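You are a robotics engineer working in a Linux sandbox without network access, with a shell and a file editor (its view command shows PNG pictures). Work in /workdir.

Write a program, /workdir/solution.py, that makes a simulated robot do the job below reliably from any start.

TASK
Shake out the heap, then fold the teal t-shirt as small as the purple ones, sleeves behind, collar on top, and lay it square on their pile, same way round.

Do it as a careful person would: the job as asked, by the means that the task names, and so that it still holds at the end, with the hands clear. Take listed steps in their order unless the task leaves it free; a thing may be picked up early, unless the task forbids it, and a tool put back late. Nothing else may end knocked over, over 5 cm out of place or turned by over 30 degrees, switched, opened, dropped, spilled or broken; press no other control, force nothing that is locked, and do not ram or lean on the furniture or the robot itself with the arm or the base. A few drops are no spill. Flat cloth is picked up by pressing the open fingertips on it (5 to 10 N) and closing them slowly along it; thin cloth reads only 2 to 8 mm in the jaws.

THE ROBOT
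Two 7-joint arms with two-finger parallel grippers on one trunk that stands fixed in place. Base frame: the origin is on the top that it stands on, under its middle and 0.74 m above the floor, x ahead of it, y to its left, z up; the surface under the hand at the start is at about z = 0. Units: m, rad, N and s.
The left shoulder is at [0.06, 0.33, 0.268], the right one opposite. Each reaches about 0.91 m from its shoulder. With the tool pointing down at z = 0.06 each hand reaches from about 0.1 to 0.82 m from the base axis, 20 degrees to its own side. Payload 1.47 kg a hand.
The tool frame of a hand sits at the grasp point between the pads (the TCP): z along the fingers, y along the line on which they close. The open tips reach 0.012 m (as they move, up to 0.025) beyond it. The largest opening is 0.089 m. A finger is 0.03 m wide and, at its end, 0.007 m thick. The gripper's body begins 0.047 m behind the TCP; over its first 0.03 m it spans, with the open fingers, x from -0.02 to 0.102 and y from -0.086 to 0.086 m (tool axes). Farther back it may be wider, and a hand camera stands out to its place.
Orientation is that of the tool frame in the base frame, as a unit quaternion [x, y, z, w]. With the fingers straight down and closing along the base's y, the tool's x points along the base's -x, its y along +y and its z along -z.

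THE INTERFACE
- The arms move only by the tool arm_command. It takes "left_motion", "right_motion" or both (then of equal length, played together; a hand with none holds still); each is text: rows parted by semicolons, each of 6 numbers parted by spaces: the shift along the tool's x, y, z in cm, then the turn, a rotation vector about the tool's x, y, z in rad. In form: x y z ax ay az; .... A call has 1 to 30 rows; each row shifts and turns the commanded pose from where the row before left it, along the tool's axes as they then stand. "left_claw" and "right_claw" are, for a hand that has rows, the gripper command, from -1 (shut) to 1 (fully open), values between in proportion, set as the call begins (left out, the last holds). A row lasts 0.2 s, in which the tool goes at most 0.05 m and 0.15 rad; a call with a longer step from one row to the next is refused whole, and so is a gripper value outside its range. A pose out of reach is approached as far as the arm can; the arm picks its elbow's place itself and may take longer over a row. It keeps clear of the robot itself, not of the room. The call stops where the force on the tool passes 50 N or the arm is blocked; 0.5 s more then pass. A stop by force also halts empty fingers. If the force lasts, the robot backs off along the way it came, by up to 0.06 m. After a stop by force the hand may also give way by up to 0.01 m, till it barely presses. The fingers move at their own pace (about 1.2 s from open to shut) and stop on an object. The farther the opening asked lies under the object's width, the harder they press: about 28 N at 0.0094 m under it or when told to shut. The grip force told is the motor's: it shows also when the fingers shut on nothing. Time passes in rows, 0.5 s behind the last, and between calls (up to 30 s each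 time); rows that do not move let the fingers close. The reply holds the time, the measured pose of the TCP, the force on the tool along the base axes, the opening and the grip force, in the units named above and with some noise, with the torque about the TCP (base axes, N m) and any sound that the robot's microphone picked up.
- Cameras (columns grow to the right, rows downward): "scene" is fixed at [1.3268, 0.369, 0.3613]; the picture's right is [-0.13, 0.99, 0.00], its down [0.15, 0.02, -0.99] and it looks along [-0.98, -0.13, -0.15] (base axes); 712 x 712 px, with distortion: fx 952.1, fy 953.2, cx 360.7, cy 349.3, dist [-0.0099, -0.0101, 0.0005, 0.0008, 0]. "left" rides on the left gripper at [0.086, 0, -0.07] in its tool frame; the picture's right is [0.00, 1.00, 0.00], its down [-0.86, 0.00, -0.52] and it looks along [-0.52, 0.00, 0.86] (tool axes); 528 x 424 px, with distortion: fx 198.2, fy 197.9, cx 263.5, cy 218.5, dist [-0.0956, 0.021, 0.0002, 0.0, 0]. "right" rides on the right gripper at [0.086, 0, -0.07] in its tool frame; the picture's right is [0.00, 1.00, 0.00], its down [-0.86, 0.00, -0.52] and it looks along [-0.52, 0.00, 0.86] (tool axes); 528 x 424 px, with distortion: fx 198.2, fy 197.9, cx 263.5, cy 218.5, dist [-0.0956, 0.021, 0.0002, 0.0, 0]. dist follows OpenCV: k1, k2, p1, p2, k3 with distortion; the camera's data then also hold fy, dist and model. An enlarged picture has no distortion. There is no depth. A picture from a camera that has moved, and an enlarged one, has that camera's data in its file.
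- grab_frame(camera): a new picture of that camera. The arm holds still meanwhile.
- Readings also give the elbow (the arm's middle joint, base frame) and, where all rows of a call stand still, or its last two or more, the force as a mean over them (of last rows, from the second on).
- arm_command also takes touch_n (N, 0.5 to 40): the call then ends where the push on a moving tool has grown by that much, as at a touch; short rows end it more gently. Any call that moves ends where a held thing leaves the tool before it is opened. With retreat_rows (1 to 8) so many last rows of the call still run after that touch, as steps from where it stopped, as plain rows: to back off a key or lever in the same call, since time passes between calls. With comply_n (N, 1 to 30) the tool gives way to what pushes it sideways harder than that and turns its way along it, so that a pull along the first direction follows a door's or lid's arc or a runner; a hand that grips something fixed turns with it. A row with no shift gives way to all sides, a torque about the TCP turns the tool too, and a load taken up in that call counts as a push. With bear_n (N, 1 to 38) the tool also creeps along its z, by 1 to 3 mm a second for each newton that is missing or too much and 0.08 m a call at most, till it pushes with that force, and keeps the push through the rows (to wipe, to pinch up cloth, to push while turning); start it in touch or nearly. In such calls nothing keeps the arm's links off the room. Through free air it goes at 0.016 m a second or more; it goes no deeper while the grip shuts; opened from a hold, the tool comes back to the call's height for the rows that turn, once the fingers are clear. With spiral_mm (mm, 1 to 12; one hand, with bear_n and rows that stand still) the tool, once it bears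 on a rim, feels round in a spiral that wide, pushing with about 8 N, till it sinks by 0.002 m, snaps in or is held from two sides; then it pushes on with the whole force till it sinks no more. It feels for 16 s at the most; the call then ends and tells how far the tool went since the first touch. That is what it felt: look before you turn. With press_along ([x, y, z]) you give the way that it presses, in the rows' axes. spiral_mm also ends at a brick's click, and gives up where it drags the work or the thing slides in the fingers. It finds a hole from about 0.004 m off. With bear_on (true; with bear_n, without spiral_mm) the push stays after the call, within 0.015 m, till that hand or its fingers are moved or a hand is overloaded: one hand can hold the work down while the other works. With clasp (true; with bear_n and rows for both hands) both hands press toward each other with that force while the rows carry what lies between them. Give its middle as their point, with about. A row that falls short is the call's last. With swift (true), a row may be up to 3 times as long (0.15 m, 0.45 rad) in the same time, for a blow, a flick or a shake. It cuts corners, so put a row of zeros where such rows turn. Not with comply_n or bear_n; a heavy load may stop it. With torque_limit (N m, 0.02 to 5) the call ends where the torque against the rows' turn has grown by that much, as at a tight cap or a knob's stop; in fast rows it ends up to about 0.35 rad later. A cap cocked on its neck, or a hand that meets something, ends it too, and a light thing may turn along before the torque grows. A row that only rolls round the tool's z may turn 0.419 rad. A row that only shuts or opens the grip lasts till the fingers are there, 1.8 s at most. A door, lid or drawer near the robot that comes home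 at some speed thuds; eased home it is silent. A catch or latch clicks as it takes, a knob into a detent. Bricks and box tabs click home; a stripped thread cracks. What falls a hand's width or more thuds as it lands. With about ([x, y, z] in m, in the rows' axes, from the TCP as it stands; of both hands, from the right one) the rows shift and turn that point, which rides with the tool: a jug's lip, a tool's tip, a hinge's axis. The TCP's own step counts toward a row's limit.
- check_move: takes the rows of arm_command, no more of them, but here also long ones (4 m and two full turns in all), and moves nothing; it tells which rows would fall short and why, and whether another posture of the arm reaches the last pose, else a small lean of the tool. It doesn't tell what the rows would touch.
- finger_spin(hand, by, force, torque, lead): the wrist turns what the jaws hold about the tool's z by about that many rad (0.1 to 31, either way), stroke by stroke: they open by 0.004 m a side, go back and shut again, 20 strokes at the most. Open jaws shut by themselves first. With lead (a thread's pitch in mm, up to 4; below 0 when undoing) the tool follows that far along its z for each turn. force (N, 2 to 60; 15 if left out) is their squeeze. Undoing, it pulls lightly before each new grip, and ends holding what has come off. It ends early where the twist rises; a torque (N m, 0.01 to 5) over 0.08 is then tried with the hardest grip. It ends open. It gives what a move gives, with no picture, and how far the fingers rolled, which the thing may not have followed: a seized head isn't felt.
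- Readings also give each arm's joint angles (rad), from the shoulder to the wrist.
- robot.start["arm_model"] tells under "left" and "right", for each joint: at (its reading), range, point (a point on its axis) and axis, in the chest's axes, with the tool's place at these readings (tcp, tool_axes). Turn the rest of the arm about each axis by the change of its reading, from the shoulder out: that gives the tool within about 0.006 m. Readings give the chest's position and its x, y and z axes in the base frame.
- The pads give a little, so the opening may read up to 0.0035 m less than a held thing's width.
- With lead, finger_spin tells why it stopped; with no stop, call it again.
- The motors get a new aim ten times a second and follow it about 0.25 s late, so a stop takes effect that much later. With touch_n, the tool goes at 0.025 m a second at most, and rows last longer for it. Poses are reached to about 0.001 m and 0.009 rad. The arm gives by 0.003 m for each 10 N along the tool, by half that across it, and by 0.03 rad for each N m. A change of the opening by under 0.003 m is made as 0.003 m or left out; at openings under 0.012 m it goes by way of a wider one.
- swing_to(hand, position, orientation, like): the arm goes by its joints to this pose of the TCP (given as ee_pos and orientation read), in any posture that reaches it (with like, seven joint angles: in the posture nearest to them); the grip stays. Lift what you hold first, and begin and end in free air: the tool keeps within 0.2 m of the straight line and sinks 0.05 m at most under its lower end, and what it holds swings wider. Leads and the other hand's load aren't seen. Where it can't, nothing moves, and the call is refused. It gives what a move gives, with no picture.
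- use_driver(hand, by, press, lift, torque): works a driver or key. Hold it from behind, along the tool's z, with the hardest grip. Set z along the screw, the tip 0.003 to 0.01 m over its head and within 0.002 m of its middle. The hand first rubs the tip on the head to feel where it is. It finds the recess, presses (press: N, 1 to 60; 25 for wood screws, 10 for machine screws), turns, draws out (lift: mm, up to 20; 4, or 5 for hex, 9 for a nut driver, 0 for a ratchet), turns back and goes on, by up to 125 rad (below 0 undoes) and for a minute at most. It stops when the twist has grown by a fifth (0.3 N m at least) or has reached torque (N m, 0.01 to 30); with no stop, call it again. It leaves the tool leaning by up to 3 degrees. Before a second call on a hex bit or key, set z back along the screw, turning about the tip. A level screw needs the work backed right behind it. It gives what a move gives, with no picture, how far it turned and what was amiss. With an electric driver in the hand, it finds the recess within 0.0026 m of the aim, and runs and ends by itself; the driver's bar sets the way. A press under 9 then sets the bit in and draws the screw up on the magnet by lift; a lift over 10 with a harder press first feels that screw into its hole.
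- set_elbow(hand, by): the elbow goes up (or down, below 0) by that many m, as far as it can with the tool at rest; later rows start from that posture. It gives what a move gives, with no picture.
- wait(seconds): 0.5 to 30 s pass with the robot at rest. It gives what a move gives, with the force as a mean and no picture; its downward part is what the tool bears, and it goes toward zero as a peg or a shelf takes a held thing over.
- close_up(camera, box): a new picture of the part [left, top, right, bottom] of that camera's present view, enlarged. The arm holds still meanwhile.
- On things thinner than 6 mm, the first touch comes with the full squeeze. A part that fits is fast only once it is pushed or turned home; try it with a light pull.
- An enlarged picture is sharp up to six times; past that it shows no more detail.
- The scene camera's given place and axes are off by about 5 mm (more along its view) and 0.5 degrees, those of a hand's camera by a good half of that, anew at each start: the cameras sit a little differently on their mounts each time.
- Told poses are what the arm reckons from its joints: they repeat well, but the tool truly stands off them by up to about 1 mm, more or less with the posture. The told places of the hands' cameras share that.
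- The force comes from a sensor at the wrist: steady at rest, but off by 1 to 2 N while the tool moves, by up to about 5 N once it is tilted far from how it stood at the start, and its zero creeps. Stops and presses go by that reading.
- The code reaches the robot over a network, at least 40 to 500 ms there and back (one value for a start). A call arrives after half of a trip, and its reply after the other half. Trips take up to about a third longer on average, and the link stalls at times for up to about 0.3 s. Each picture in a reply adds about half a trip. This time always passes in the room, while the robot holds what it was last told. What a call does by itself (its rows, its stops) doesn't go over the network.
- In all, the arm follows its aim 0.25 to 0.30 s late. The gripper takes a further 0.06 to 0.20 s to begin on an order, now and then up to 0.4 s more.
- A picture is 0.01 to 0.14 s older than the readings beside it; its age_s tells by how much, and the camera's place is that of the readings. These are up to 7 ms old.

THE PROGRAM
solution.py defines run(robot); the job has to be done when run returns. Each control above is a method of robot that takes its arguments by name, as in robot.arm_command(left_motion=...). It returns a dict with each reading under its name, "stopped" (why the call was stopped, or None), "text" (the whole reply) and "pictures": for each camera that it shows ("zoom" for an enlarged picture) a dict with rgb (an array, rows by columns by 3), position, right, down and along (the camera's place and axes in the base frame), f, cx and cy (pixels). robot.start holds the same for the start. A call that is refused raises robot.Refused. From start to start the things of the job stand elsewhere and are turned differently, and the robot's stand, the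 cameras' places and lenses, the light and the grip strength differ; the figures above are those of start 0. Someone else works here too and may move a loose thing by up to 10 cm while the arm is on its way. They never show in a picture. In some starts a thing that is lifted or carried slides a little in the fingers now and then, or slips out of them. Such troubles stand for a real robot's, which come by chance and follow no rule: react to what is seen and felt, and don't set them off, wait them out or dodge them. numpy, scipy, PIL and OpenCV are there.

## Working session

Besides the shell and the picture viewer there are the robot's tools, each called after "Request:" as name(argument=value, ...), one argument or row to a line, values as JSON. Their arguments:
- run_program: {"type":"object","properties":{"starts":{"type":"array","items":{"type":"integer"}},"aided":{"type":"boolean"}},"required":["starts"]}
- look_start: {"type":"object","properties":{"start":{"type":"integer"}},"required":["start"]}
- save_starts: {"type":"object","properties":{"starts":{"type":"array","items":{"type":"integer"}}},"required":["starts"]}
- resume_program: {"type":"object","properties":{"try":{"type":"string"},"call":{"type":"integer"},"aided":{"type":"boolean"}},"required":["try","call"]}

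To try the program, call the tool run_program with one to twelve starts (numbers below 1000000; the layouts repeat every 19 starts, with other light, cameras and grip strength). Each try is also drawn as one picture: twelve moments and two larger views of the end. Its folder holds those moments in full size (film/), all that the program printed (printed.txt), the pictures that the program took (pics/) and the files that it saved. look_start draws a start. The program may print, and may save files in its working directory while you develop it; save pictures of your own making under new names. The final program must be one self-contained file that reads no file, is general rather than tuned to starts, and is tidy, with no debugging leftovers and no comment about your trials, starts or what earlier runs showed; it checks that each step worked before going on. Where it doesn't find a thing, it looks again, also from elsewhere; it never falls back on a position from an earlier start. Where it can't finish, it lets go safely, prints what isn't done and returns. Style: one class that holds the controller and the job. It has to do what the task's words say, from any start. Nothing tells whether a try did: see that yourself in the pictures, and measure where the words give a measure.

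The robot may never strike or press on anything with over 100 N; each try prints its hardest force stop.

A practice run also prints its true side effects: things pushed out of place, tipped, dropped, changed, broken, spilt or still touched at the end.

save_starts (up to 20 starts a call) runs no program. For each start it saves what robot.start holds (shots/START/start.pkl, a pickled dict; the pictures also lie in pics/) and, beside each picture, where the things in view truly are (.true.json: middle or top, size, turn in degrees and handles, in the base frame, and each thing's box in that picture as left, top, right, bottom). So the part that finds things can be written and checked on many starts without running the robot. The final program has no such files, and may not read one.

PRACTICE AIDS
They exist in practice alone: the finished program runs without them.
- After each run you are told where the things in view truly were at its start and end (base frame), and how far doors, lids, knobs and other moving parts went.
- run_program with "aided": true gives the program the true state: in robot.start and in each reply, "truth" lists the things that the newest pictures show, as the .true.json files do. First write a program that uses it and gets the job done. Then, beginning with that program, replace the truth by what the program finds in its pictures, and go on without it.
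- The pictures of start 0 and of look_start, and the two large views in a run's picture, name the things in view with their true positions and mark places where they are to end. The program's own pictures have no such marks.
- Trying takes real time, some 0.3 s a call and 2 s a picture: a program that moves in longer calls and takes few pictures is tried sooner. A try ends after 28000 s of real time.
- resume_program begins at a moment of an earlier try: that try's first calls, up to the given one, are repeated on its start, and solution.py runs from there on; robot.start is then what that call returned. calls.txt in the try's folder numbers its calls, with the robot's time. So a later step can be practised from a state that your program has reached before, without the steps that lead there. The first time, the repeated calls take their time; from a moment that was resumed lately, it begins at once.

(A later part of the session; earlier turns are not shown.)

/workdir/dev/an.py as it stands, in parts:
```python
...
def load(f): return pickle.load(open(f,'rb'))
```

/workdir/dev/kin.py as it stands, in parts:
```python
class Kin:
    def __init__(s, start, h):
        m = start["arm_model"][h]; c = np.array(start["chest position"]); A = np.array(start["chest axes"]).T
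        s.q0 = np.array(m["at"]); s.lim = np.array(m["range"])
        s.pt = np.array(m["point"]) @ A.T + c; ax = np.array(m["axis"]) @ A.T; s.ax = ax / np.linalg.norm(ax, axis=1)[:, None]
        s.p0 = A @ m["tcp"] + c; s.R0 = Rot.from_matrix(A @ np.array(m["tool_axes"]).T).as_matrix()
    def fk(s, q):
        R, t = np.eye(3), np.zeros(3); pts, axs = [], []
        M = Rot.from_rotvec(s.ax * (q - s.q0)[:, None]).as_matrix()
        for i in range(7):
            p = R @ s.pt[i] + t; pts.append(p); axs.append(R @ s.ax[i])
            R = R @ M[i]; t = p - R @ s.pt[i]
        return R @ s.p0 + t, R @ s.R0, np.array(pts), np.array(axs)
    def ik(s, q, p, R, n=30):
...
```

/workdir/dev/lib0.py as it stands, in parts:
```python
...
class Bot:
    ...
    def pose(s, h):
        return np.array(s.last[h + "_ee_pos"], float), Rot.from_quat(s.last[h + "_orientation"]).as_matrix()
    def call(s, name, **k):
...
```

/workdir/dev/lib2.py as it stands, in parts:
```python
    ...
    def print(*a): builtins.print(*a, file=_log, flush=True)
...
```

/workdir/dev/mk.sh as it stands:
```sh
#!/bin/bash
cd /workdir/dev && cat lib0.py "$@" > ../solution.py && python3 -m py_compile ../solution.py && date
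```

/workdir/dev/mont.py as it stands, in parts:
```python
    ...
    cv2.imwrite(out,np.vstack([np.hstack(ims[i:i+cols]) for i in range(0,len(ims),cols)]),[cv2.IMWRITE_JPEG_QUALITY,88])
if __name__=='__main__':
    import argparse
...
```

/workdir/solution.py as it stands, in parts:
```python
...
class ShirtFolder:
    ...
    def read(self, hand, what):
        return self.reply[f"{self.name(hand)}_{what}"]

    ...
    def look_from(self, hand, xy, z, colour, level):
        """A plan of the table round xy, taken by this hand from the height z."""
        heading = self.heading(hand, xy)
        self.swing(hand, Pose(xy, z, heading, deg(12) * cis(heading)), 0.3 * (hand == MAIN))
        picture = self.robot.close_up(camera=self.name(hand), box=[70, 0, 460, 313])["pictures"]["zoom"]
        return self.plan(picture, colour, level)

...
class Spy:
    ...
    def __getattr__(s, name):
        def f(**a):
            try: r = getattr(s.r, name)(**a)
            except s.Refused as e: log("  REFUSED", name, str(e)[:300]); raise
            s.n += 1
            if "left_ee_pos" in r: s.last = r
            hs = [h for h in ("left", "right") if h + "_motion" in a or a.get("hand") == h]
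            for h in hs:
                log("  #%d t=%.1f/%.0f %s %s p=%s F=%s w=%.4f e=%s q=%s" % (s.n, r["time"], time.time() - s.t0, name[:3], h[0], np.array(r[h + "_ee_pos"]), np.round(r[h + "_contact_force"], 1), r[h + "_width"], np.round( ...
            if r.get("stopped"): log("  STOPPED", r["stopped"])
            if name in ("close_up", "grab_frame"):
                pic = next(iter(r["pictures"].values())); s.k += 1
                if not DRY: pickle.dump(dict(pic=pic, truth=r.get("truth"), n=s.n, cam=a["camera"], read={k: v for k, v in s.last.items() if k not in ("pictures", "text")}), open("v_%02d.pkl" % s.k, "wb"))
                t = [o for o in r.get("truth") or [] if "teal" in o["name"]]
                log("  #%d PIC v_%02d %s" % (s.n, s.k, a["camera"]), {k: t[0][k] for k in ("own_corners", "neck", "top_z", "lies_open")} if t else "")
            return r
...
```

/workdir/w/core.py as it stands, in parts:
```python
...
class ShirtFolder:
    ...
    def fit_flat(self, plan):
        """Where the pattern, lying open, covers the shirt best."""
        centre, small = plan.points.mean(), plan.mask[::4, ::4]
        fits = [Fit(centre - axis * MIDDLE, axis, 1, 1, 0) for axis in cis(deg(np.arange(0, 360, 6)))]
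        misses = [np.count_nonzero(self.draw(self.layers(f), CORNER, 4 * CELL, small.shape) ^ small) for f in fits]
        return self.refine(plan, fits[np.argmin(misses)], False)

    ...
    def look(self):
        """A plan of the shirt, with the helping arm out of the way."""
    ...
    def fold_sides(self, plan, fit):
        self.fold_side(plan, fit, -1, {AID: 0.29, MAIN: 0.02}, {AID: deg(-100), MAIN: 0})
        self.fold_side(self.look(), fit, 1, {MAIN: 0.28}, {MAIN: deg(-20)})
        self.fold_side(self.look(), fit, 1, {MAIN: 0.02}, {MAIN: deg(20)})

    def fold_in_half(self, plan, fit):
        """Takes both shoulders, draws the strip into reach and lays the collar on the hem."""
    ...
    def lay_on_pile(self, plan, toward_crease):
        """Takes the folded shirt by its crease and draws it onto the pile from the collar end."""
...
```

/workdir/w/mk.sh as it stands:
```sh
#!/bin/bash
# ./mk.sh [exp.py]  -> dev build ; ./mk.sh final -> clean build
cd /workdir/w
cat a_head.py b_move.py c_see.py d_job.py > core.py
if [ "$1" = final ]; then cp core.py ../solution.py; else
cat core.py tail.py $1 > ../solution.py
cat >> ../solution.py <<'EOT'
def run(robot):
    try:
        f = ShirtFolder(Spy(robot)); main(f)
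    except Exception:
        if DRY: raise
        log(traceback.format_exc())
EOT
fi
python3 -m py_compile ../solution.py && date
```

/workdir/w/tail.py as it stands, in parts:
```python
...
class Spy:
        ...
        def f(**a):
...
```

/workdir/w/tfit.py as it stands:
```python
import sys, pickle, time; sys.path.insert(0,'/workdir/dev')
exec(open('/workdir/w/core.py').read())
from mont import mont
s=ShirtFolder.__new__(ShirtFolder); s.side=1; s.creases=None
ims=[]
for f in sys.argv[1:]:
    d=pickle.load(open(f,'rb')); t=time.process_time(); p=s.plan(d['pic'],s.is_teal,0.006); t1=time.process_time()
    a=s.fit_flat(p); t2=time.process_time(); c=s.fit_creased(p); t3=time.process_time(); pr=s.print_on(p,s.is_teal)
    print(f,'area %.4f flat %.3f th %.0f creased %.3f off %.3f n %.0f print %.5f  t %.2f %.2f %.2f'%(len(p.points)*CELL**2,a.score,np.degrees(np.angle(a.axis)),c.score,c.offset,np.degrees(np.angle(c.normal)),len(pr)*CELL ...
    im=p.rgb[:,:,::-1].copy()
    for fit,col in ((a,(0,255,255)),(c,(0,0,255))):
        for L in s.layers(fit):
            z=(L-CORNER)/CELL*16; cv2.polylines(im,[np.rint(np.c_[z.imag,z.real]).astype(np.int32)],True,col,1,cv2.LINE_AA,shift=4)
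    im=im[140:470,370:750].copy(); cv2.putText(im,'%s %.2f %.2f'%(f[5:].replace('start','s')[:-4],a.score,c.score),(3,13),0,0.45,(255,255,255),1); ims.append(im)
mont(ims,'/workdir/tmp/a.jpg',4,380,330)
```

```bash
cd /workdir; cat > w/fake.py <<'EOF'
# kinematic dry run: python3 w/fake.py START pkl pkl ...   (pictures handed out in order)
import sys, pickle, numpy as np, os
from scipy.spatial.transform import Rotation as Rot
exec(open('/workdir/dev/kin.py').read())
class Refused(Exception): pass
class Out(BaseException): pass
class Fake:
    Refused = Refused
    def __init__(s, start, pics):
        s.start = pickle.load(open('/workdir/shots/%d/start.pkl' % start, 'rb')); s.pics = pics
        s.k = {h: Kin(s.start, h) for h in ('left', 'right')}
        s.st = dict(s.start, stopped=None); s.q = {h: np.array(s.start['arm_model'][h]['at']) for h in s.k}
    def put(s, h):
        tp, tR, pts, _ = s.k[h].fk(s.q[h])
        s.st[h + '_ee_pos'] = list(tp); s.st[h + '_orientation'] = list(Rot.from_matrix(tR).as_quat()); s.st[h + '_joint angles'] = list(s.q[h]); s.st[h + '_elbow'] = list(pts[3])
    def arm_command(s, **a):
        n = 0
        for h in s.k:
            if h + '_motion' not in a: continue
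            p, R, _, _ = s.k[h].fk(s.q[h]); ex = 9; worst = 0; dqm = 0
            rows = a[h + '_motion'].split(';'); n = len(rows); assert n <= 30
            for r in rows:
                v = np.array(r.split(), float); m = 3 if a.get('swift') else 1
                assert np.linalg.norm(v[:3]) <= 5 * m + 1e-3, v
                assert np.linalg.norm(v[3:]) <= 0.15 * m + 1e-4, v
                p = p + R @ v[:3] / 100; R = R @ Rot.from_rotvec(v[3:]).as_matrix()
                q, e = s.k[h].ik(s.q[h], p, R); dqm = max(dqm, abs(q - s.q[h]).max()); s.q[h] = q; worst = max(worst, e)
                pts = s.k[h].fk(q)[2]; ex = min(ex, pts[2][0], pts[3][0])
            s.put(h)
            if h + '_claw' in a: s.st[h + '_width'] = max(0.003, (a[h + '_claw'] + 1) / 2 * 0.089)
            if ex < -0.1 or worst > 0.003 or dqm > 0.6: print('      !!!! [%s rows %d minelbowx %.2f err %.3f dq %.2f]' % (h, n, ex, worst, dqm))
        s.st['time'] += 0.2 * n + 0.65
        return dict(s.st)
    def swing_to(s, hand, position, orientation, like=None):
        q, e = s.k[hand].ik(like, np.array(position), Rot.from_quat(orientation).as_matrix(), 100); s.q[hand] = q; s.put(hand); s.st['time'] += 2
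        if e > 0.003: print('      !!!! swing err', e)
        return dict(s.st)
    def close_up(s, camera, box):
        if not s.pics: raise Out()
        return dict(s.st, pictures={'zoom': pickle.load(open('/workdir/' + s.pics.pop(0), 'rb'))['pic']})
    def grab_frame(s, camera): return dict(s.st, pictures={camera: s.start['pictures'][camera]})
    def wait(s, seconds): return dict(s.st)
if __name__ == '__main__':
    os.makedirs('/tmp/dry', exist_ok=True); os.chdir('/tmp/dry')
    G = {'DRY': True}; exec(open('/workdir/solution.py').read(), G)
    try: G['run'](Fake(int(sys.argv[1]), sys.argv[2:]))
    except Out: print('out of pictures')
EOF
w/mk.sh; ls runs/*/*.pkl | tr '\n' ' '; python3 w/fake.py 0 runs/005_start0/v_a0.pkl runs/005_start0/v_a1.pkl runs/005_start0/v_a2.pkl 2>&1 | cut -c1-200
```

```text
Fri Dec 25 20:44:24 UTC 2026
runs/002_start0/v_a.pkl runs/002_start0/v_b.pkl runs/002_start0/v_c.pkl runs/002_start0/v_d.pkl runs/002_start0/v_z.pkl runs/003_start0/v_h0_0.pkl runs/003_start0/v_h0_1.pkl runs/003_start2/v_h0_0.pkl runs/003_start2/v_h0_1.pkl runs/003_start6/v_h0_0.pkl runs/003_start6/v_h0_1.pkl runs/003_start9/v_h0_0.pkl runs/003_start9/v_h0_1.pkl runs/004_start0/v_end.pkl runs/004_start0/v_endl.pkl runs/004_start0/v_endr.pkl runs/004_start0/v_g0.pkl runs/004_start0/v_g1.pkl runs/004_start0/v_g2.pkl runs/004_start0/v_h0_0.pkl runs/004_start0/v_h0_1.pkl runs/004_start0/v_h1_0.pkl runs/004_start0/v_h1_1.pkl runs/004_start0/v_h2_0.pkl runs/004_start0/v_h2_1.pkl runs/004_start0/v_s0.pkl runs/004_start0/v_s1.pkl runs/004_start0/v_s2.pkl runs/004_start1/v_end.pkl runs/004_start1/v_endl.pkl runs/004_start1/v_endr.pkl runs/004_start1/v_g0.pkl runs/004_start1/v_g1.pkl runs/004_start1/v_g2.pkl runs/004_start1/v_h0_0.pkl runs/004_start1/v_h0_1.pkl runs/004_start1/v_h1_0.pkl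 runs/004_start1/v_h1_1.pkl runs/004_start1/v_h2_0.pkl runs/004_start1/v_h2_1.pkl runs/004_start1/v_s0.pkl runs/004_start1/v_s1.pkl runs/004_start1/v_s2.pkl runs/004_start10/v_g0.pkl runs/004_start10/v_g1.pkl runs/004_start10/v_h0_0.pkl runs/004_start10/v_h0_1.pkl runs/004_start10/v_h1_0.pkl runs/004_start10/v_h1_1.pkl runs/004_start10/v_h2_0.pkl runs/004_start10/v_h2_1.pkl runs/004_start10/v_s0.pkl runs/004_start10/v_s1.pkl runs/004_start2/v_g0.pkl runs/004_start2/v_h0_0.pkl runs/004_start2/v_h0_1.pkl runs/004_start2/v_h1_0.pkl runs/004_start2/v_h1_1.pkl runs/004_start2/v_s0.pkl runs/004_start3/v_g0.pkl runs/004_start3/v_h0_0.pkl runs/004_start3/v_h0_1.pkl runs/004_start3/v_h1_0.pkl runs/004_start3/v_h1_1.pkl runs/004_start3/v_s0.pkl runs/004_start5/v_g0.pkl runs/004_start5/v_h0_0.pkl runs/004_start5/v_h0_1.pkl runs/004_start5/v_h1_0.pkl runs/004_start5/v_h1_1.pkl runs/004_start5/v_s0.pkl runs/004_start6/v_end.pkl runs/004_start6/v_endl.pkl runs/004_start6/v_endr.pkl runs/004_start6/v_g0.pkl runs/004_start6/v_g1.pkl runs/004_start6/v_g2.pkl runs/004_start6/v_h0_0.pkl runs/004_start6/v_h0_1.pkl runs/004_start6/v_h1_0.pkl runs/004_start6/v_h1_1.pkl runs/004_start6/v_h2_0.pkl runs/004_start6/v_h2_1.pkl runs/004_start6/v_s0.pkl runs/004_start6/v_s1.pkl runs/004_start6/v_s2.pkl runs/004_start9/v_g0.pkl runs/004_start9/v_h0_0.pkl runs/004_start9/v_h0_1.pkl runs/004_start9/v_h1_0.pkl runs/004_start9/v_h1_1.pkl runs/004_start9/v_s0.pkl runs/005_start0/v_a0.pkl runs/005_start0/v_a1.pkl runs/005_start0/v_a2.pkl runs/005_start1/v_a0.pkl runs/005_start1/v_a1.pkl runs/005_start1/v_a2.pkl runs/005_start11/v_a0.pkl runs/005_start11/v_a1.pkl runs/005_start11/v_a2.pkl runs/005_start12/v_a0.pkl runs/005_start12/v_a1.pkl runs/005_start12/v_a2.pkl runs/005_start3/v_a0.pkl runs/005_start3/v_a1.pkl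 runs/005_start3/v_a2.pkl runs/005_start5/v_a0.pkl runs/005_start5/v_a1.pkl runs/005_start5/v_a2.pkl runs/006_start3/v_b0.pkl runs/006_start3/v_b0z.pkl runs/007_start3/v_c-1.pkl runs/007_start3/v_c1.pkl runs/007_start3/v_c2.pkl runs/009_start3/v_d0.pkl runs/010_start3/v_e0.pkl runs/010_start3/v_e1.pkl runs/010_start3/v_e2.pkl runs/011_start3/v_f0.pkl runs/012_start0/v_g0.pkl runs/012_start0/v_hang.pkl runs/013_start3/v_end.pkl runs/013_start3/v_ends.pkl runs/013_start3/v_hang.pkl runs/013_start3/v_laid.pkl runs/014_start0/v_end.pkl runs/014_start0/v_ends.pkl runs/014_start0/v_h0.pkl runs/014_start0/v_h1.pkl runs/014_start0/v_h2.pkl runs/014_start0/v_hang0.pkl runs/014_start0/v_hang1.pkl runs/014_start0/v_hang2.pkl runs/014_start0/v_hang3.pkl runs/015_start0/v_end.pkl runs/015_start0/v_ends.pkl runs/015_start0/v_hang0.pkl runs/015_start0/v_hang1.pkl runs/015_start0/v_hang2.pkl runs/015_start0/v_hang3.pkl   #1 t=2.0/0 swi r p=[ 0.4  -0.1   0.35] F=[0. 0. 0.] w=0.0888 e=[ 0.05 -0.34  0.57] q=[ 0.6 -0.2 -0.   1.9  0.   1.4 -0. ]
  #2 t=4.0/0 swi l p=[0.32 0.5  0.45] F=[0. 0. 0.] w=0.0888 e=[-0.07  0.3   0.54] q=[-0.3 -0.6 -0.2  2.  -0.1  1.6  0.1]
  #3 PIC v_01 left 
= fit_flat Fit(O=(0.459,0.631) th=-94 n=0 off=1.000 sc=0.441)
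> open_further [plan] 
= fit_creased Fit(O=(0.657,0.391) th=132 n=-90 off=-0.000 sc=0.620)
> drag [[(0.496,0.448) (-0.596,0.803)]] 
> pinch [{0:[(0.496,0.448,0.033 y37 l0@0) (-0.596,0.803)]}] 
  #4 t=5.5/0 arm l p=[0.496 0.448 0.113] F=[0. 0. 0.] w=0.0360 e=[0.14 0.35 0.55] q=[-0.2  0.1 -0.1  2.3  0.   0.8  0.4]
  #5 t=6.5/0 arm l p=[0.496 0.448 0.033] F=[0. 0. 0.] w=0.0360 e=[0.19 0.36 0.53] q=[-0.2  0.3 -0.   2.3  0.   0.5  0.4]
  #6 t=7.8/0 arm l p=[0.496 0.448 0.033] F=[0. 0. 0.] w=0.0360 e=[0.19 0.36 0.53] q=[-0.2  0.3 -0.   2.3  0.   0.5  0.4]
  #7 t=9.4/0 arm l p=[0.486 0.463 0.033] F=[0. 0. 0.] w=0.0030 e=[0.19 0.36 0.54] q=[-0.2  0.3 -0.1  2.3  0.   0.5  0.3]
  #8 t=12.2/0 arm l p=[0.4  0.62 0.56] F=[0. 0. 0.] w=0.0030 e=[0.07 0.35 0.56] q=[-0.4 -0.1 -0.3  1.3 -0.   1.7  0. ]
  #9 t=13.9/0 arm l p=[0.4  0.62 0.56] F=[0. 0. 0.] w=0.0030 e=[0.07 0.35 0.56] q=[-0.4 -0.1 -0.3  1.3 -0.   1.7  0. ]
  #10 t=17.8/0 arm l p=[0.36 0.3  0.04] F=[0. 0. 0.] w=0.0030 e=[0.07 0.33 0.57] q=[ 0.  -0.1  0.1  2.8  0.   0.4  0.1]
  #11 t=18.6/0 arm l p=[0.36 0.3  0.04] F=[0. 0. 0.] w=0.0250 e=[0.07 0.33 0.57] q=[ 0.  -0.1  0.1  2.8  0.   0.4  0.1]
  #12 t=19.9/0 arm l p=[0.36  0.275 0.13 ] F=[0. 0. 0.] w=0.0250 e=[-0.01  0.33  0.56] q=[ 0.1 -0.4  0.1  2.8  0.1  0.8  0.1]
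  #13 t=21.9/0 swi l p=[0.32 0.5  0.45] F=[0. 0. 0.] w=0.0250 e=[-0.07  0.3   0.54] q=[-0.3 -0.6 -0.2  2.  -0.1  1.6  0.1]
  #14 PIC v_02 left 
= fit_flat Fit(O=(0.460,0.730) th=-123 n=0 off=1.000 sc=0.379)
> open_further [plan] 
= fit_creased Fit(O=(0.508,0.363) th=107 n=-90 off=-0.000 sc=0.609)
> spread [{1:[(0.470,0.332) (-0.048,0.999)] 0:[(0.384,0.777) (-0.424,-0.905)]} 0.444 (0.225,0.260) 1.658] 
> pinch [{1:[(0.470,0.337,0.033 y30 l34@30) (-0.048,0.999)] 0:[(0.384,0.777,0.033 y-25 l0@0) (-0.424,-0.905)]}] 
  #15 t=23.5/0 arm l p=[0.384 0.777 0.113] F=[0. 0. 0.] w=0.0360 e=[0.21 0.42 0.51] q=[-0.3  0.5 -0.7  1.8  0.4  0.9 -1.6]
  #15 t=23.5/0 arm r p=[0.47  0.337 0.113] F=[0. 0. 0.] w=0.0360 e=[ 0.19 -0.1   0.41] q=[ 1.1  0.9  0.   1.2 -0.7  0.5  1. ]
  #16 t=24.6/0 arm l p=[0.384 0.777 0.033] F=[0. 0. 0.] w=0.0360 e=[0.24 0.44 0.48] q=[-0.4  0.6 -0.6  1.9  0.5  0.8 -1.7]
  #16 t=24.6/0 arm r p=[0.47  0.337 0.033] F=[0. 0. 0.] w=0.0360 e=[ 0.19 -0.08  0.37] q=[ 1.1  1.1 -0.1  1.2 -0.7  0.4  1.1]
  #17 t=25.8/0 arm l p=[0.384 0.777 0.033] F=[0. 0. 0.] w=0.0360 e=[0.24 0.44 0.48] q=[-0.4  0.6 -0.6  1.9  0.5  0.8 -1.7]
  #17 t=25.8/0 arm r p=[0.47  0.337 0.033] F=[0. 0. 0.] w=0.0360 e=[ 0.19 -0.08  0.37] q=[ 1.1  1.1 -0.1  1.2 -0.7  0.4  1.1]
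  #18 t=27.4/0 arm l p=[0.376 0.761 0.033] F=[0. 0. 0.] w=0.0030 e=[0.24 0.43 0.49] q=[-0.4  0.6 -0.6  2.   0.5  0.7 -1.7]
  #18 t=27.4/0 arm r p=[0.462 0.351 0.033] F=[0. 0. 0.] w=0.0030 e=[ 0.19 -0.08  0.36] q=[ 1.1  1.1 -0.   1.1 -0.7  0.4  1.1]
  #19 t=30.1/0 arm l p=[0.48  0.522 0.52 ] F=[0. 0. 0.] w=0.0030 e=[0.1  0.35 0.56] q=[ 0.2 -0.  -0.6  1.3 -0.   1.7 -1. ]
  #19 t=30.1/0 arm r p=[0.48  0.078 0.52 ] F=[0. 0. 0.] w=0.0030 e=[ 0.11 -0.29  0.56] q=[ 0.4  0.   0.4  1.4 -0.   1.2  0.5]
  #20 t=31.7/0 arm l p=[0.48  0.522 0.52 ] F=[0. 0. 0.] w=0.0030 e=[0.1  0.35 0.56] q=[ 0.5 -0.  -0.9  1.3 -0.   1.7 -1. ]
  #20 t=31.7/0 arm r p=[0.48  0.078 0.52 ] F=[0. 0. 0.] w=0.0030 e=[ 0.11 -0.29  0.56] q=[ 0.4  0.   0.4  1.4 -0.   1.2  0.5]
  #21 t=34.0/0 arm l p=[0.645 0.689 0.11 ] F=[0. 0. 0.] w=0.0030 e=[0.31 0.39 0.42] q=[-0.1  0.9 -0.7  1.3  0.6  1.  -1.5]
  #21 t=34.0/0 arm r p=[0.645 0.245 0.11 ] F=[0. 0. 0.] w=0.0030 e=[ 0.28 -0.16  0.38] q=[ 0.6  1.   0.2  1.2 -0.4  0.2  0.7]
  #22 t=37.2/0 arm l p=[0.186 0.702 0.036] F=[0. 0. 0.] w=0.0030 e=[0.16 0.39 0.54] q=[-0.1  0.3 -1.1  2.5  0.5  0.5 -2.2]
  #22 t=37.2/0 arm r p=[0.225 0.26  0.036] F=[0. 0. 0.] w=0.0030 e=[ 0.17 -0.12  0.45] q=[ 1.   0.7  0.3  1.6 -0.3  0.9  1.1]
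  #23 t=38.1/0 arm l p=[0.186 0.702 0.036] F=[0. 0. 0.] w=0.0250 e=[0.16 0.39 0.54] q=[-0.1  0.3 -1.1  2.5  0.5  0.5 -2.2]
  #23 t=38.1/0 arm r p=[0.225 0.26  0.036] F=[0. 0. 0.] w=0.0250 e=[ 0.17 -0.12  0.45] q=[ 1.   0.7  0.3  1.6 -0.3  0.9  1.1]
  #24 t=39.4/0 arm l p=[0.185 0.722 0.126] F=[0. 0. 0.] w=0.0250 e=[0.03 0.38 0.56] q=[ 0.1 -0.2 -1.3  2.4 -0.2  0.8 -1.6]
  #24 t=39.4/0 arm r p=[0.227 0.24  0.126] F=[0. 0. 0.] w=0.0250 e=[ 0.15 -0.16  0.49] q=[ 1.   0.5  0.4  1.6 -0.2  1.   1. ]
  #25 t=41.4/0 swi r p=[ 0.4  -0.1   0.35] F=[0. 0. 0.] w=0.0250 e=[ 0.05 -0.34  0.57] q=[ 0.6 -0.2 -0.   1.9  0.   1.4 -0. ]
  #26 t=43.4/0 swi l p=[0.32 0.5  0.45] F=[0. 0. 0.] w=0.0250 e=[-0.07  0.3   0.54] q=[-0.3 -0.6 -0.2  2.  -0.1  1.6  0.1]
  #27 PIC v_03 left 
= fit_flat Fit(O=(0.549,0.486) th=-175 n=0 off=1.000 sc=0.745)
> open_further [plan] 
= fit_creased Fit(O=(0.545,0.486) th=-174 n=1 off=0.099 sc=0.917)
> spread [{1:[(0.250,0.221) (0.410,0.912)] 0:[(0.542,0.328) (-0.769,0.639)]} 0.300 (0.205,0.285) 1.990] 
> pinch [{1:[(0.250,0.221,0.033 y-24 l0@0) (0.410,0.912)] 0:[(0.542,0.328,0.033 y-130 l0@0) (-0.769,0.639)]}] 
      !!!! [left rows 9 minelbowx -0.11 err 0.000 dq 0.34]
  #28 t=45.8/1 arm l p=[0.542 0.328 0.113] F=[0. 0. 0.] w=0.0360 e=[0.17 0.31 0.54] q=[ 0.3  0.2 -0.3  2.2  0.1  0.8 -2.3]
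  #28 t=45.8/1 arm r p=[0.25  0.221 0.113] F=[0. 0. 0.] w=0.0360 e=[ 0.15 -0.17  0.5 ] q=[ 1.   0.5  0.3  1.7 -0.2  0.9  1.8]
  #29 t=46.9/1 arm l p=[0.542 0.328 0.033] F=[0. 0. 0.] w=0.0360 e=[0.21 0.3  0.52] q=[ 0.3  0.4 -0.3  2.2  0.2  0.6 -2.4]
  #29 t=46.9/1 arm r p=[0.25  0.221 0.033] F=[0. 0. 0.] w=0.0360 e=[ 0.16 -0.14  0.47] q=[ 1.   0.6  0.3  1.7 -0.2  0.8  1.8]
  #30 t=48.1/1 arm l p=[0.542 0.328 0.033] F=[0. 0. 0.] w=0.0360 e=[0.21 0.3  0.52] q=[ 0.3  0.4 -0.3  2.2  0.2  0.6 -2.4]
  #30 t=48.1/1 arm r p=[0.25  0.221 0.033] F=[0. 0. 0.] w=0.0360 e=[ 0.16 -0.14  0.47] q=[ 1.   0.6  0.3  1.7 -0.2  0.8  1.8]
  #31 t=49.8/1 arm l p=[0.528 0.339 0.033] F=[0. 0. 0.] w=0.0030 e=[0.2  0.3  0.53] q=[ 0.3  0.3 -0.3  2.2  0.2  0.6 -2.4]
  #31 t=49.8/1 arm r p=[0.257 0.237 0.033] F=[0. 0. 0.] w=0.0030 e=[ 0.17 -0.13  0.46] q=[ 1.   0.7  0.3  1.7 -0.2  0.8  1.8]
  #32 t=52.6/1 arm l p=[0.48 0.45 0.52] F=[0. 0. 0.] w=0.0030 e=[0.1  0.35 0.56] q=[ 0.3 -0.  -0.5  1.2 -0.   1.8 -1.3]
  #32 t=52.6/1 arm r p=[0.48 0.15 0.52] F=[0. 0. 0.] w=0.0030 e=[ 0.12 -0.27  0.55] q=[ 0.5  0.1  0.4  1.4 -0.1  0.9  0.1]
  #33 t=54.2/1 arm l p=[0.48 0.45 0.52] F=[0. 0. 0.] w=0.0030 e=[0.1  0.35 0.56] q=[ 0.5 -0.  -0.7  1.2 -0.   1.8 -1.3]
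  #33 t=54.2/1 arm r p=[0.48 0.15 0.52] F=[0. 0. 0.] w=0.0030 e=[ 0.12 -0.27  0.55] q=[ 0.4  0.1  0.4  1.4 -0.1  0.9  0.1]
  #34 t=56.3/1 arm l p=[0.645 0.57  0.11 ] F=[0. 0. 0.] w=0.0030 e=[0.3  0.34 0.45] q=[ 0.1  0.8 -0.7  1.4  0.5  1.1 -1.7]
  #34 t=56.3/1 arm r p=[0.645 0.27  0.11 ] F=[0. 0. 0.] w=0.0030 e=[ 0.28 -0.15  0.36] q=[ 0.7  1.1  0.1  1.1 -0.4  0.1  0.3]
  #35 t=59.9/1 arm l p=[0.083 0.559 0.036] F=[0. 0. 0.] w=0.0030 e=[-0.08  0.31  0.53] q=[-0.5 -0.5 -1.2  2.9 -0.8  0.8 -1.6]
  #35 t=59.9/1 arm r p=[0.205 0.285 0.036] F=[0. 0. 0.] w=0.0030 e=[ 0.17 -0.11  0.43] q=[ 1.1  0.8  0.4  1.5 -0.4  0.9  0.3]
  #36 t=60.8/1 arm l p=[0.083 0.559 0.036] F=[0. 0. 0.] w=0.0250 e=[-0.08  0.31  0.53] q=[-0.5 -0.5 -1.2  2.9 -0.8  0.8 -1.6]
  #36 t=60.8/1 arm r p=[0.205 0.285 0.036] F=[0. 0. 0.] w=0.0250 e=[ 0.17 -0.11  0.43] q=[ 1.1  0.8  0.4  1.5 -0.4  0.9  0.3]
      !!!! [left rows 3 minelbowx -0.12 err 0.000 dq 0.21]
  #37 t=62.0/1 arm l p=[0.076 0.586 0.126] F=[0. 0. 0.] w=0.0250 e=[-0.12  0.27  0.5 ] q=[-0.6 -0.8 -0.9  2.7 -0.6  1.2 -1.6]
  #37 t=62.0/1 arm r p=[0.213 0.267 0.126] F=[0. 0. 0.] w=0.0250 e=[ 0.16 -0.14  0.48] q=[ 1.   0.6  0.4  1.5 -0.3  1.1  0.3]
  #38 t=64.0/1 swi r p=[ 0.4  -0.1   0.35] F=[0. 0. 0.] w=0.0250 e=[ 0.05 -0.34  0.57] q=[ 0.6 -0.2 -0.   1.9  0.   1.4 -0. ]
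  #39 t=66.0/1 swi l p=[0.32 0.5  0.45] F=[0. 0. 0.] w=0.0250 e=[-0.07  0.3   0.54] q=[-0.3 -0.6 -0.2  2.  -0.1  1.6  0.1]
out of pictures
```

```bash
cd /workdir; python3 w/tfit.py runs/009_start3/v_d0.pkl runs/010_start3/v_e0.pkl runs/010_start3/v_e1.pkl runs/010_start3/v_e2.pkl runs/011_start3/v_f0.pkl runs/012_start0/v_g0.pkl runs/014_start0/v_h0.pkl runs/014_start0/v_h1.pkl runs/014_start0/v_h2.pkl runs/013_start3/v_laid.pkl runs/013_start3/v_end.pkl runs/006_start3/v_b0z.pkl
```

```text
runs/009_start3/v_d0.pkl area 0.0414 flat 0.491 th 101 creased 0.669 off -0.018 n 17 print 0.00000  t 0.08 0.02 0.26
runs/010_start3/v_e0.pkl area 0.1262 flat 0.876 th 92 creased 0.897 off 0.164 n 112 print 0.00000  t 0.12 0.02 0.10
runs/010_start3/v_e1.pkl area 0.1096 flat 0.780 th 94 creased 0.936 off 0.096 n -86 print 0.00000  t 0.10 0.04 0.14
runs/010_start3/v_e2.pkl area 0.0817 flat 0.628 th -89 creased 0.888 off 0.019 n 85 print 0.00000  t 0.11 0.03 0.13
runs/011_start3/v_f0.pkl area 0.0597 flat 0.461 th -134 creased 0.756 off -0.005 n -15 print 0.00000  t 0.09 0.03 0.16
runs/012_start0/v_g0.pkl area 0.1338 flat 0.885 th -59 creased 0.924 off 0.162 n -11 print 0.00000  t 0.08 0.03 0.12
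runs/014_start0/v_h0.pkl area 0.0956 flat 0.662 th -67 creased 0.926 off 0.055 n -81 print 0.00000  t 0.09 0.02 0.09
runs/014_start0/v_h1.pkl area 0.0746 flat 0.517 th 100 creased 0.855 off -0.003 n 91 print 0.00000  t 0.12 0.03 0.13
runs/014_start0/v_h2.pkl area 0.0696 flat 0.488 th 86 creased 0.856 off 0.008 n 89 print 0.00000  t 0.07 0.02 0.08
runs/013_start3/v_laid.pkl area 0.0767 flat 0.527 th 79 creased 0.807 off 0.010 n 177 print 0.00042  t 0.09 0.02 0.08
runs/013_start3/v_end.pkl area 0.0504 flat 0.518 th 92 creased 0.658 off 0.015 n 18 print 0.00363  t 0.10 0.02 0.08
runs/006_start3/v_b0z.pkl area 0.1395 flat 0.949 th 97 creased 0.952 off 0.208 n 180 print 0.00000  t 0.10 0.01 0.08
```

View /workdir/tmp/a.jpg

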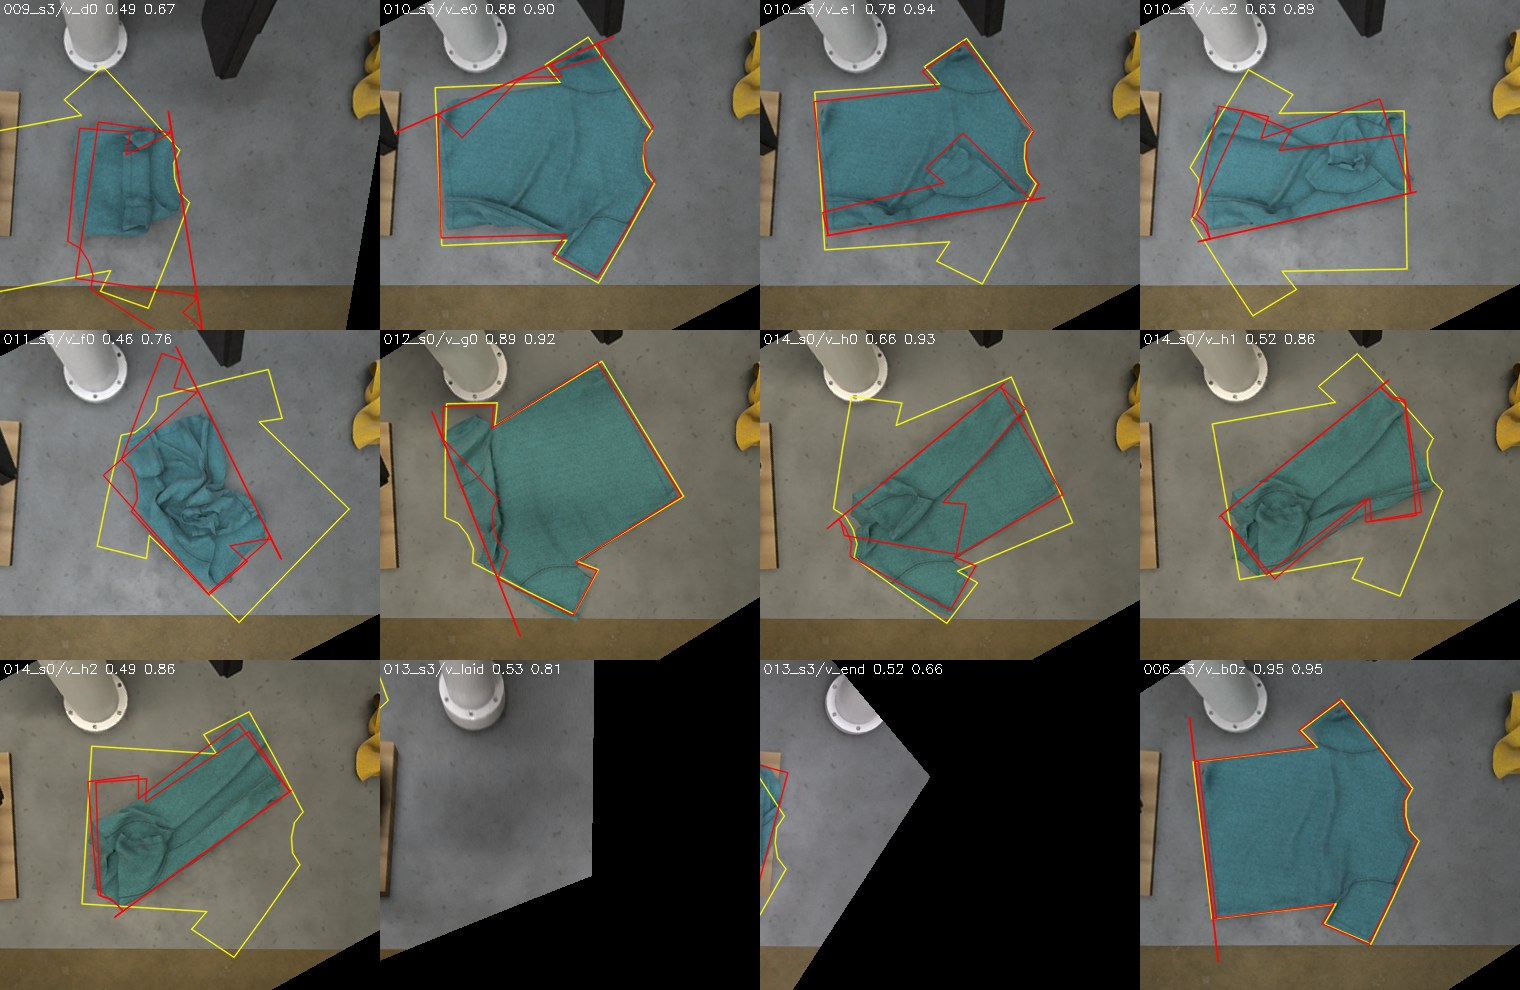

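```bash
cd /workdir; cat > w/x1.py <<'EOF'
def main(f):
    plan = f.look(); fit = f.fit_flat(plan)
    f.fold_sides(plan, fit)
    f.fold_in_half(f.look(), fit)
    f.lay_on_pile(f.look(), fit.axis)
EOF
w/mk.sh x1.py; python3 w/fake.py 0 runs/012_start0/v_g0.pkl runs/014_start0/v_h0.pkl runs/014_start0/v_h1.pkl runs/014_start0/v_h2.pkl runs/009_start3/v_d0.pkl runs/013_start3/v_end.pkl runs/013_start3/v_end.pkl 2>&1 | cut -c1-200
```

```text
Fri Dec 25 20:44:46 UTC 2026
  #1 t=2.0/0 swi r p=[ 0.4  -0.1   0.35] F=[0. 0. 0.] w=0.0888 e=[ 0.05 -0.34  0.57] q=[ 0.6 -0.2 -0.   1.9  0.   1.4 -0. ]
  #2 t=4.0/0 swi l p=[0.32 0.5  0.45] F=[0. 0. 0.] w=0.0888 e=[-0.07  0.3   0.54] q=[-0.3 -0.6 -0.2  2.  -0.1  1.6  0.1]
  #3 PIC v_01 left 
= fit_flat Fit(O=(0.177,0.665) th=-59 n=0 off=1.000 sc=0.885)
> fold_side [plan Fit(O=(0.177,0.665) th=-59 n=0 off=1.000 sc=0.885) -1 {1:0.290 0:0.020} {1:-1.745 0:0}] 
> pinch [{1:[(0.157,0.314,0.033 y-59 l0@0) (0.856,0.518)] 0:[(0.054,0.567,0.033 y121 l9@-59) (0.856,0.518)]}] 
      !!!! [left rows 6 minelbowx -0.12 err 0.000 dq 0.24]
  #4 t=5.8/0 arm l p=[0.054 0.567 0.113] F=[0. 0. 0.] w=0.0360 e=[-0.04  0.22  0.52] q=[-1.  -0.7 -0.7  2.9 -0.4  1.   0.8]
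  #4 t=5.8/0 arm r p=[0.157 0.314 0.113] F=[0. 0. 0.] w=0.0360 e=[ 0.13 -0.1   0.45] q=[ 1.2  0.7  0.3  1.3 -0.2  1.1  2.6]
  #5 t=6.9/0 arm l p=[0.054 0.567 0.033] F=[0. 0. 0.] w=0.0360 e=[-0.01  0.3   0.56] q=[-0.9 -0.3 -0.9  2.9 -0.3  0.6  0.7]
  #5 t=6.9/0 arm r p=[0.157 0.314 0.033] F=[0. 0. 0.] w=0.0360 e=[ 0.13 -0.08  0.42] q=[ 1.2  0.9  0.3  1.4 -0.3  1.   2.6]
  #6 t=8.1/0 arm l p=[0.054 0.567 0.033] F=[0. 0. 0.] w=0.0360 e=[-0.01  0.3   0.56] q=[-0.9 -0.3 -0.9  2.9 -0.3  0.6  0.7]
  #6 t=8.1/0 arm r p=[0.157 0.314 0.033] F=[0. 0. 0.] w=0.0360 e=[ 0.13 -0.08  0.42] q=[ 1.2  0.9  0.3  1.4 -0.3  1.   2.6]
  #7 t=9.8/0 arm l p=[0.07  0.577 0.033] F=[0. 0. 0.] w=0.0030 e=[-0.    0.32  0.56] q=[-0.8 -0.3 -0.8  2.9 -0.3  0.6  0.7]
  #7 t=9.8/0 arm r p=[0.173 0.323 0.033] F=[0. 0. 0.] w=0.0030 e=[ 0.14 -0.08  0.41] q=[ 1.2  0.9  0.3  1.3 -0.3  1.   2.6]
  #8 t=12.0/0 arm l p=[0.142 0.62  0.036] F=[0. 0. 0.] w=0.0030 e=[0.04 0.35 0.56] q=[-0.7 -0.1 -0.6  2.8 -0.2  0.4  1. ]
  #8 t=12.0/0 arm r p=[0.316 0.41  0.036] F=[0. 0. 0.] w=0.0030 e=[ 0.18 -0.08  0.37] q=[ 1.1  1.1  0.2  1.2 -0.4  0.3  2.5]
  #9 t=12.9/0 arm l p=[0.142 0.62  0.036] F=[0. 0. 0.] w=0.0250 e=[0.04 0.35 0.56] q=[-0.7 -0.1 -0.6  2.8 -0.2  0.4  1. ]
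  #9 t=12.9/0 arm r p=[0.316 0.41  0.036] F=[0. 0. 0.] w=0.0250 e=[ 0.18 -0.08  0.37] q=[ 1.1  1.1  0.2  1.2 -0.4  0.3  2.5]
  #10 t=14.3/0 arm l p=[0.159 0.63  0.126] F=[0. 0. 0.] w=0.0250 e=[-0.02  0.3   0.55] q=[-0.7 -0.4 -0.5  2.7 -0.3  0.8  1.1]
  #10 t=14.3/0 arm r p=[0.324 0.394 0.126] F=[0. 0. 0.] w=0.0250 e=[ 0.18 -0.11  0.42] q=[ 1.   0.9  0.3  1.3 -0.3  0.4  2.4]
  #11 t=16.3/0 swi r p=[ 0.4  -0.1   0.35] F=[0. 0. 0.] w=0.0250 e=[ 0.05 -0.34  0.57] q=[ 0.6 -0.2 -0.   1.9  0.   1.4 -0. ]
  #12 t=18.3/0 swi l p=[0.32 0.5  0.45] F=[0. 0. 0.] w=0.0250 e=[-0.07  0.3   0.54] q=[-0.3 -0.6 -0.2  2.  -0.1  1.6  0.1]
  #13 PIC v_02 left 
> fold_side [plan Fit(O=(0.177,0.665) th=-59 n=0 off=1.000 sc=0.885) 1 {0:0.280} {0:-0.349}] 
> pinch [{0:[(0.506,0.537,0.033 y-59 l0@0) (-0.856,-0.518)]}] 
  #14 t=20.0/0 arm l p=[0.506 0.537 0.113] F=[0. 0. 0.] w=0.0360 e=[0.18 0.35 0.54] q=[ 0.   0.2 -0.5  2.1  0.2  0.8 -1.6]
  #15 t=21.0/0 arm l p=[0.506 0.537 0.033] F=[0. 0. 0.] w=0.0360 e=[0.22 0.36 0.52] q=[-0.   0.4 -0.4  2.1  0.3  0.6 -1.7]
  #16 t=22.3/0 arm l p=[0.506 0.537 0.033] F=[0. 0. 0.] w=0.0360 e=[0.22 0.36 0.52] q=[-0.   0.4 -0.4  2.1  0.3  0.6 -1.7]
  #17 t=23.9/0 arm l p=[0.491 0.528 0.033] F=[0. 0. 0.] w=0.0030 e=[0.21 0.35 0.52] q=[-0.   0.4 -0.4  2.2  0.3  0.6 -1.6]
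  #18 t=26.2/0 arm l p=[0.317 0.423 0.036] F=[0. 0. 0.] w=0.0030 e=[0.04 0.36 0.56] q=[ 0.1 -0.2 -0.5  2.9 -0.3  0.4 -1.2]
  #19 t=27.0/0 arm l p=[0.317 0.423 0.036] F=[0. 0. 0.] w=0.0250 e=[0.04 0.36 0.56] q=[ 0.1 -0.2 -0.5  2.9 -0.3  0.4 -1.2]
      !!!! [left rows 3 minelbowx -0.11 err 0.000 dq 0.22]
  #20 t=28.3/0 arm l p=[0.3   0.412 0.126] F=[0. 0. 0.] w=0.0250 e=[-0.07  0.36  0.53] q=[ 0.  -0.6 -0.4  2.9 -0.3  1.  -1.1]
  #21 t=30.3/0 swi l p=[0.32 0.5  0.45] F=[0. 0. 0.] w=0.0250 e=[-0.07  0.3   0.54] q=[-0.3 -0.6 -0.2  2.  -0.1  1.6  0.1]
  #22 PIC v_03 left 
> fold_side [plan Fit(O=(0.177,0.665) th=-59 n=0 off=1.000 sc=0.885) 1 {0:0.020} {0:0.349}] 
> pinch [{0:[(0.297,0.714,0.033 y121 l0@0) (-0.856,-0.518)]}] 
  #23 t=31.9/0 arm l p=[0.297 0.714 0.113] F=[0. 0. 0.] w=0.0360 e=[0.11 0.39 0.55] q=[-0.7  0.1 -0.4  2.3  0.1  0.8  1.1]
  #24 t=33.0/0 arm l p=[0.297 0.714 0.033] F=[0. 0. 0.] w=0.0360 e=[0.15 0.43 0.53] q=[-0.7  0.3 -0.3  2.3  0.2  0.5  1. ]
  #25 t=34.2/0 arm l p=[0.297 0.714 0.033] F=[0. 0. 0.] w=0.0360 e=[0.15 0.43 0.53] q=[-0.7  0.3 -0.3  2.3  0.2  0.5  1. ]
  #26 t=35.9/0 arm l p=[0.281 0.704 0.033] F=[0. 0. 0.] w=0.0030 e=[0.14 0.42 0.54] q=[-0.7  0.3 -0.3  2.4  0.2  0.5  1. ]
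  #27 t=38.1/0 arm l p=[0.232 0.675 0.036] F=[0. 0. 0.] w=0.0030 e=[0.11 0.4  0.55] q=[-0.7  0.1 -0.4  2.6  0.1  0.5  0.9]
  #28 t=39.0/0 arm l p=[0.232 0.675 0.036] F=[0. 0. 0.] w=0.0250 e=[0.11 0.4  0.55] q=[-0.7  0.1 -0.4  2.6  0.1  0.5  0.9]
  #29 t=40.2/0 arm l p=[0.215 0.665 0.126] F=[0. 0. 0.] w=0.0250 e=[0.04 0.34 0.56] q=[-0.7 -0.2 -0.4  2.6 -0.1  0.8  1.1]
  #30 t=42.2/0 swi l p=[0.32 0.5  0.45] F=[0. 0. 0.] w=0.0250 e=[-0.07  0.3   0.54] q=[-0.3 -0.6 -0.2  2.  -0.1  1.6  0.1]
  #31 PIC v_04 left 
> fold_in_half [plan Fit(O=(0.177,0.665) th=-59 n=0 off=1.000 sc=0.885)] 
! fold_in_half failed: a corner of the shirt is not where it should be
Traceback (most recent call last):
  File "/workdir/w/fake.py", line 46, in <module>
    try: G['run'](Fake(int(sys.argv[1]), sys.argv[2:]))
         ~~~~~~~~^^^^^^^^^^^^^^^^^^^^^^^^^^^^^^^^^^^^^^
  File "<string>", line 675, in run
  File "<string>", line 671, in main
  File "<string>", line 659, in g
  File "<string>", line 519, in fold_in_half
  File "<string>", line 360, in corner
RuntimeError: a corner of the shirt is not where it should be
```

```bash
cd /workdir; w/mk.sh; tail -12 solution.py
```

```text
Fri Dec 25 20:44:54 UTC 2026
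        return r
    setattr(ShirtFolder, name, g)
for _n in "drag spread turn_over fold_side fold_in_half lay_on_pile recover pinch open_further".split():
    if hasattr(ShirtFolder, _n): trace(_n)
for _n in "fit_flat fit_creased find_pile".split(): trace(_n, True)
def main(f): f.run()
def run(robot):
    try:
        f = ShirtFolder(Spy(robot)); main(f)
    except Exception:
        if DRY: raise
        log(traceback.format_exc())
```

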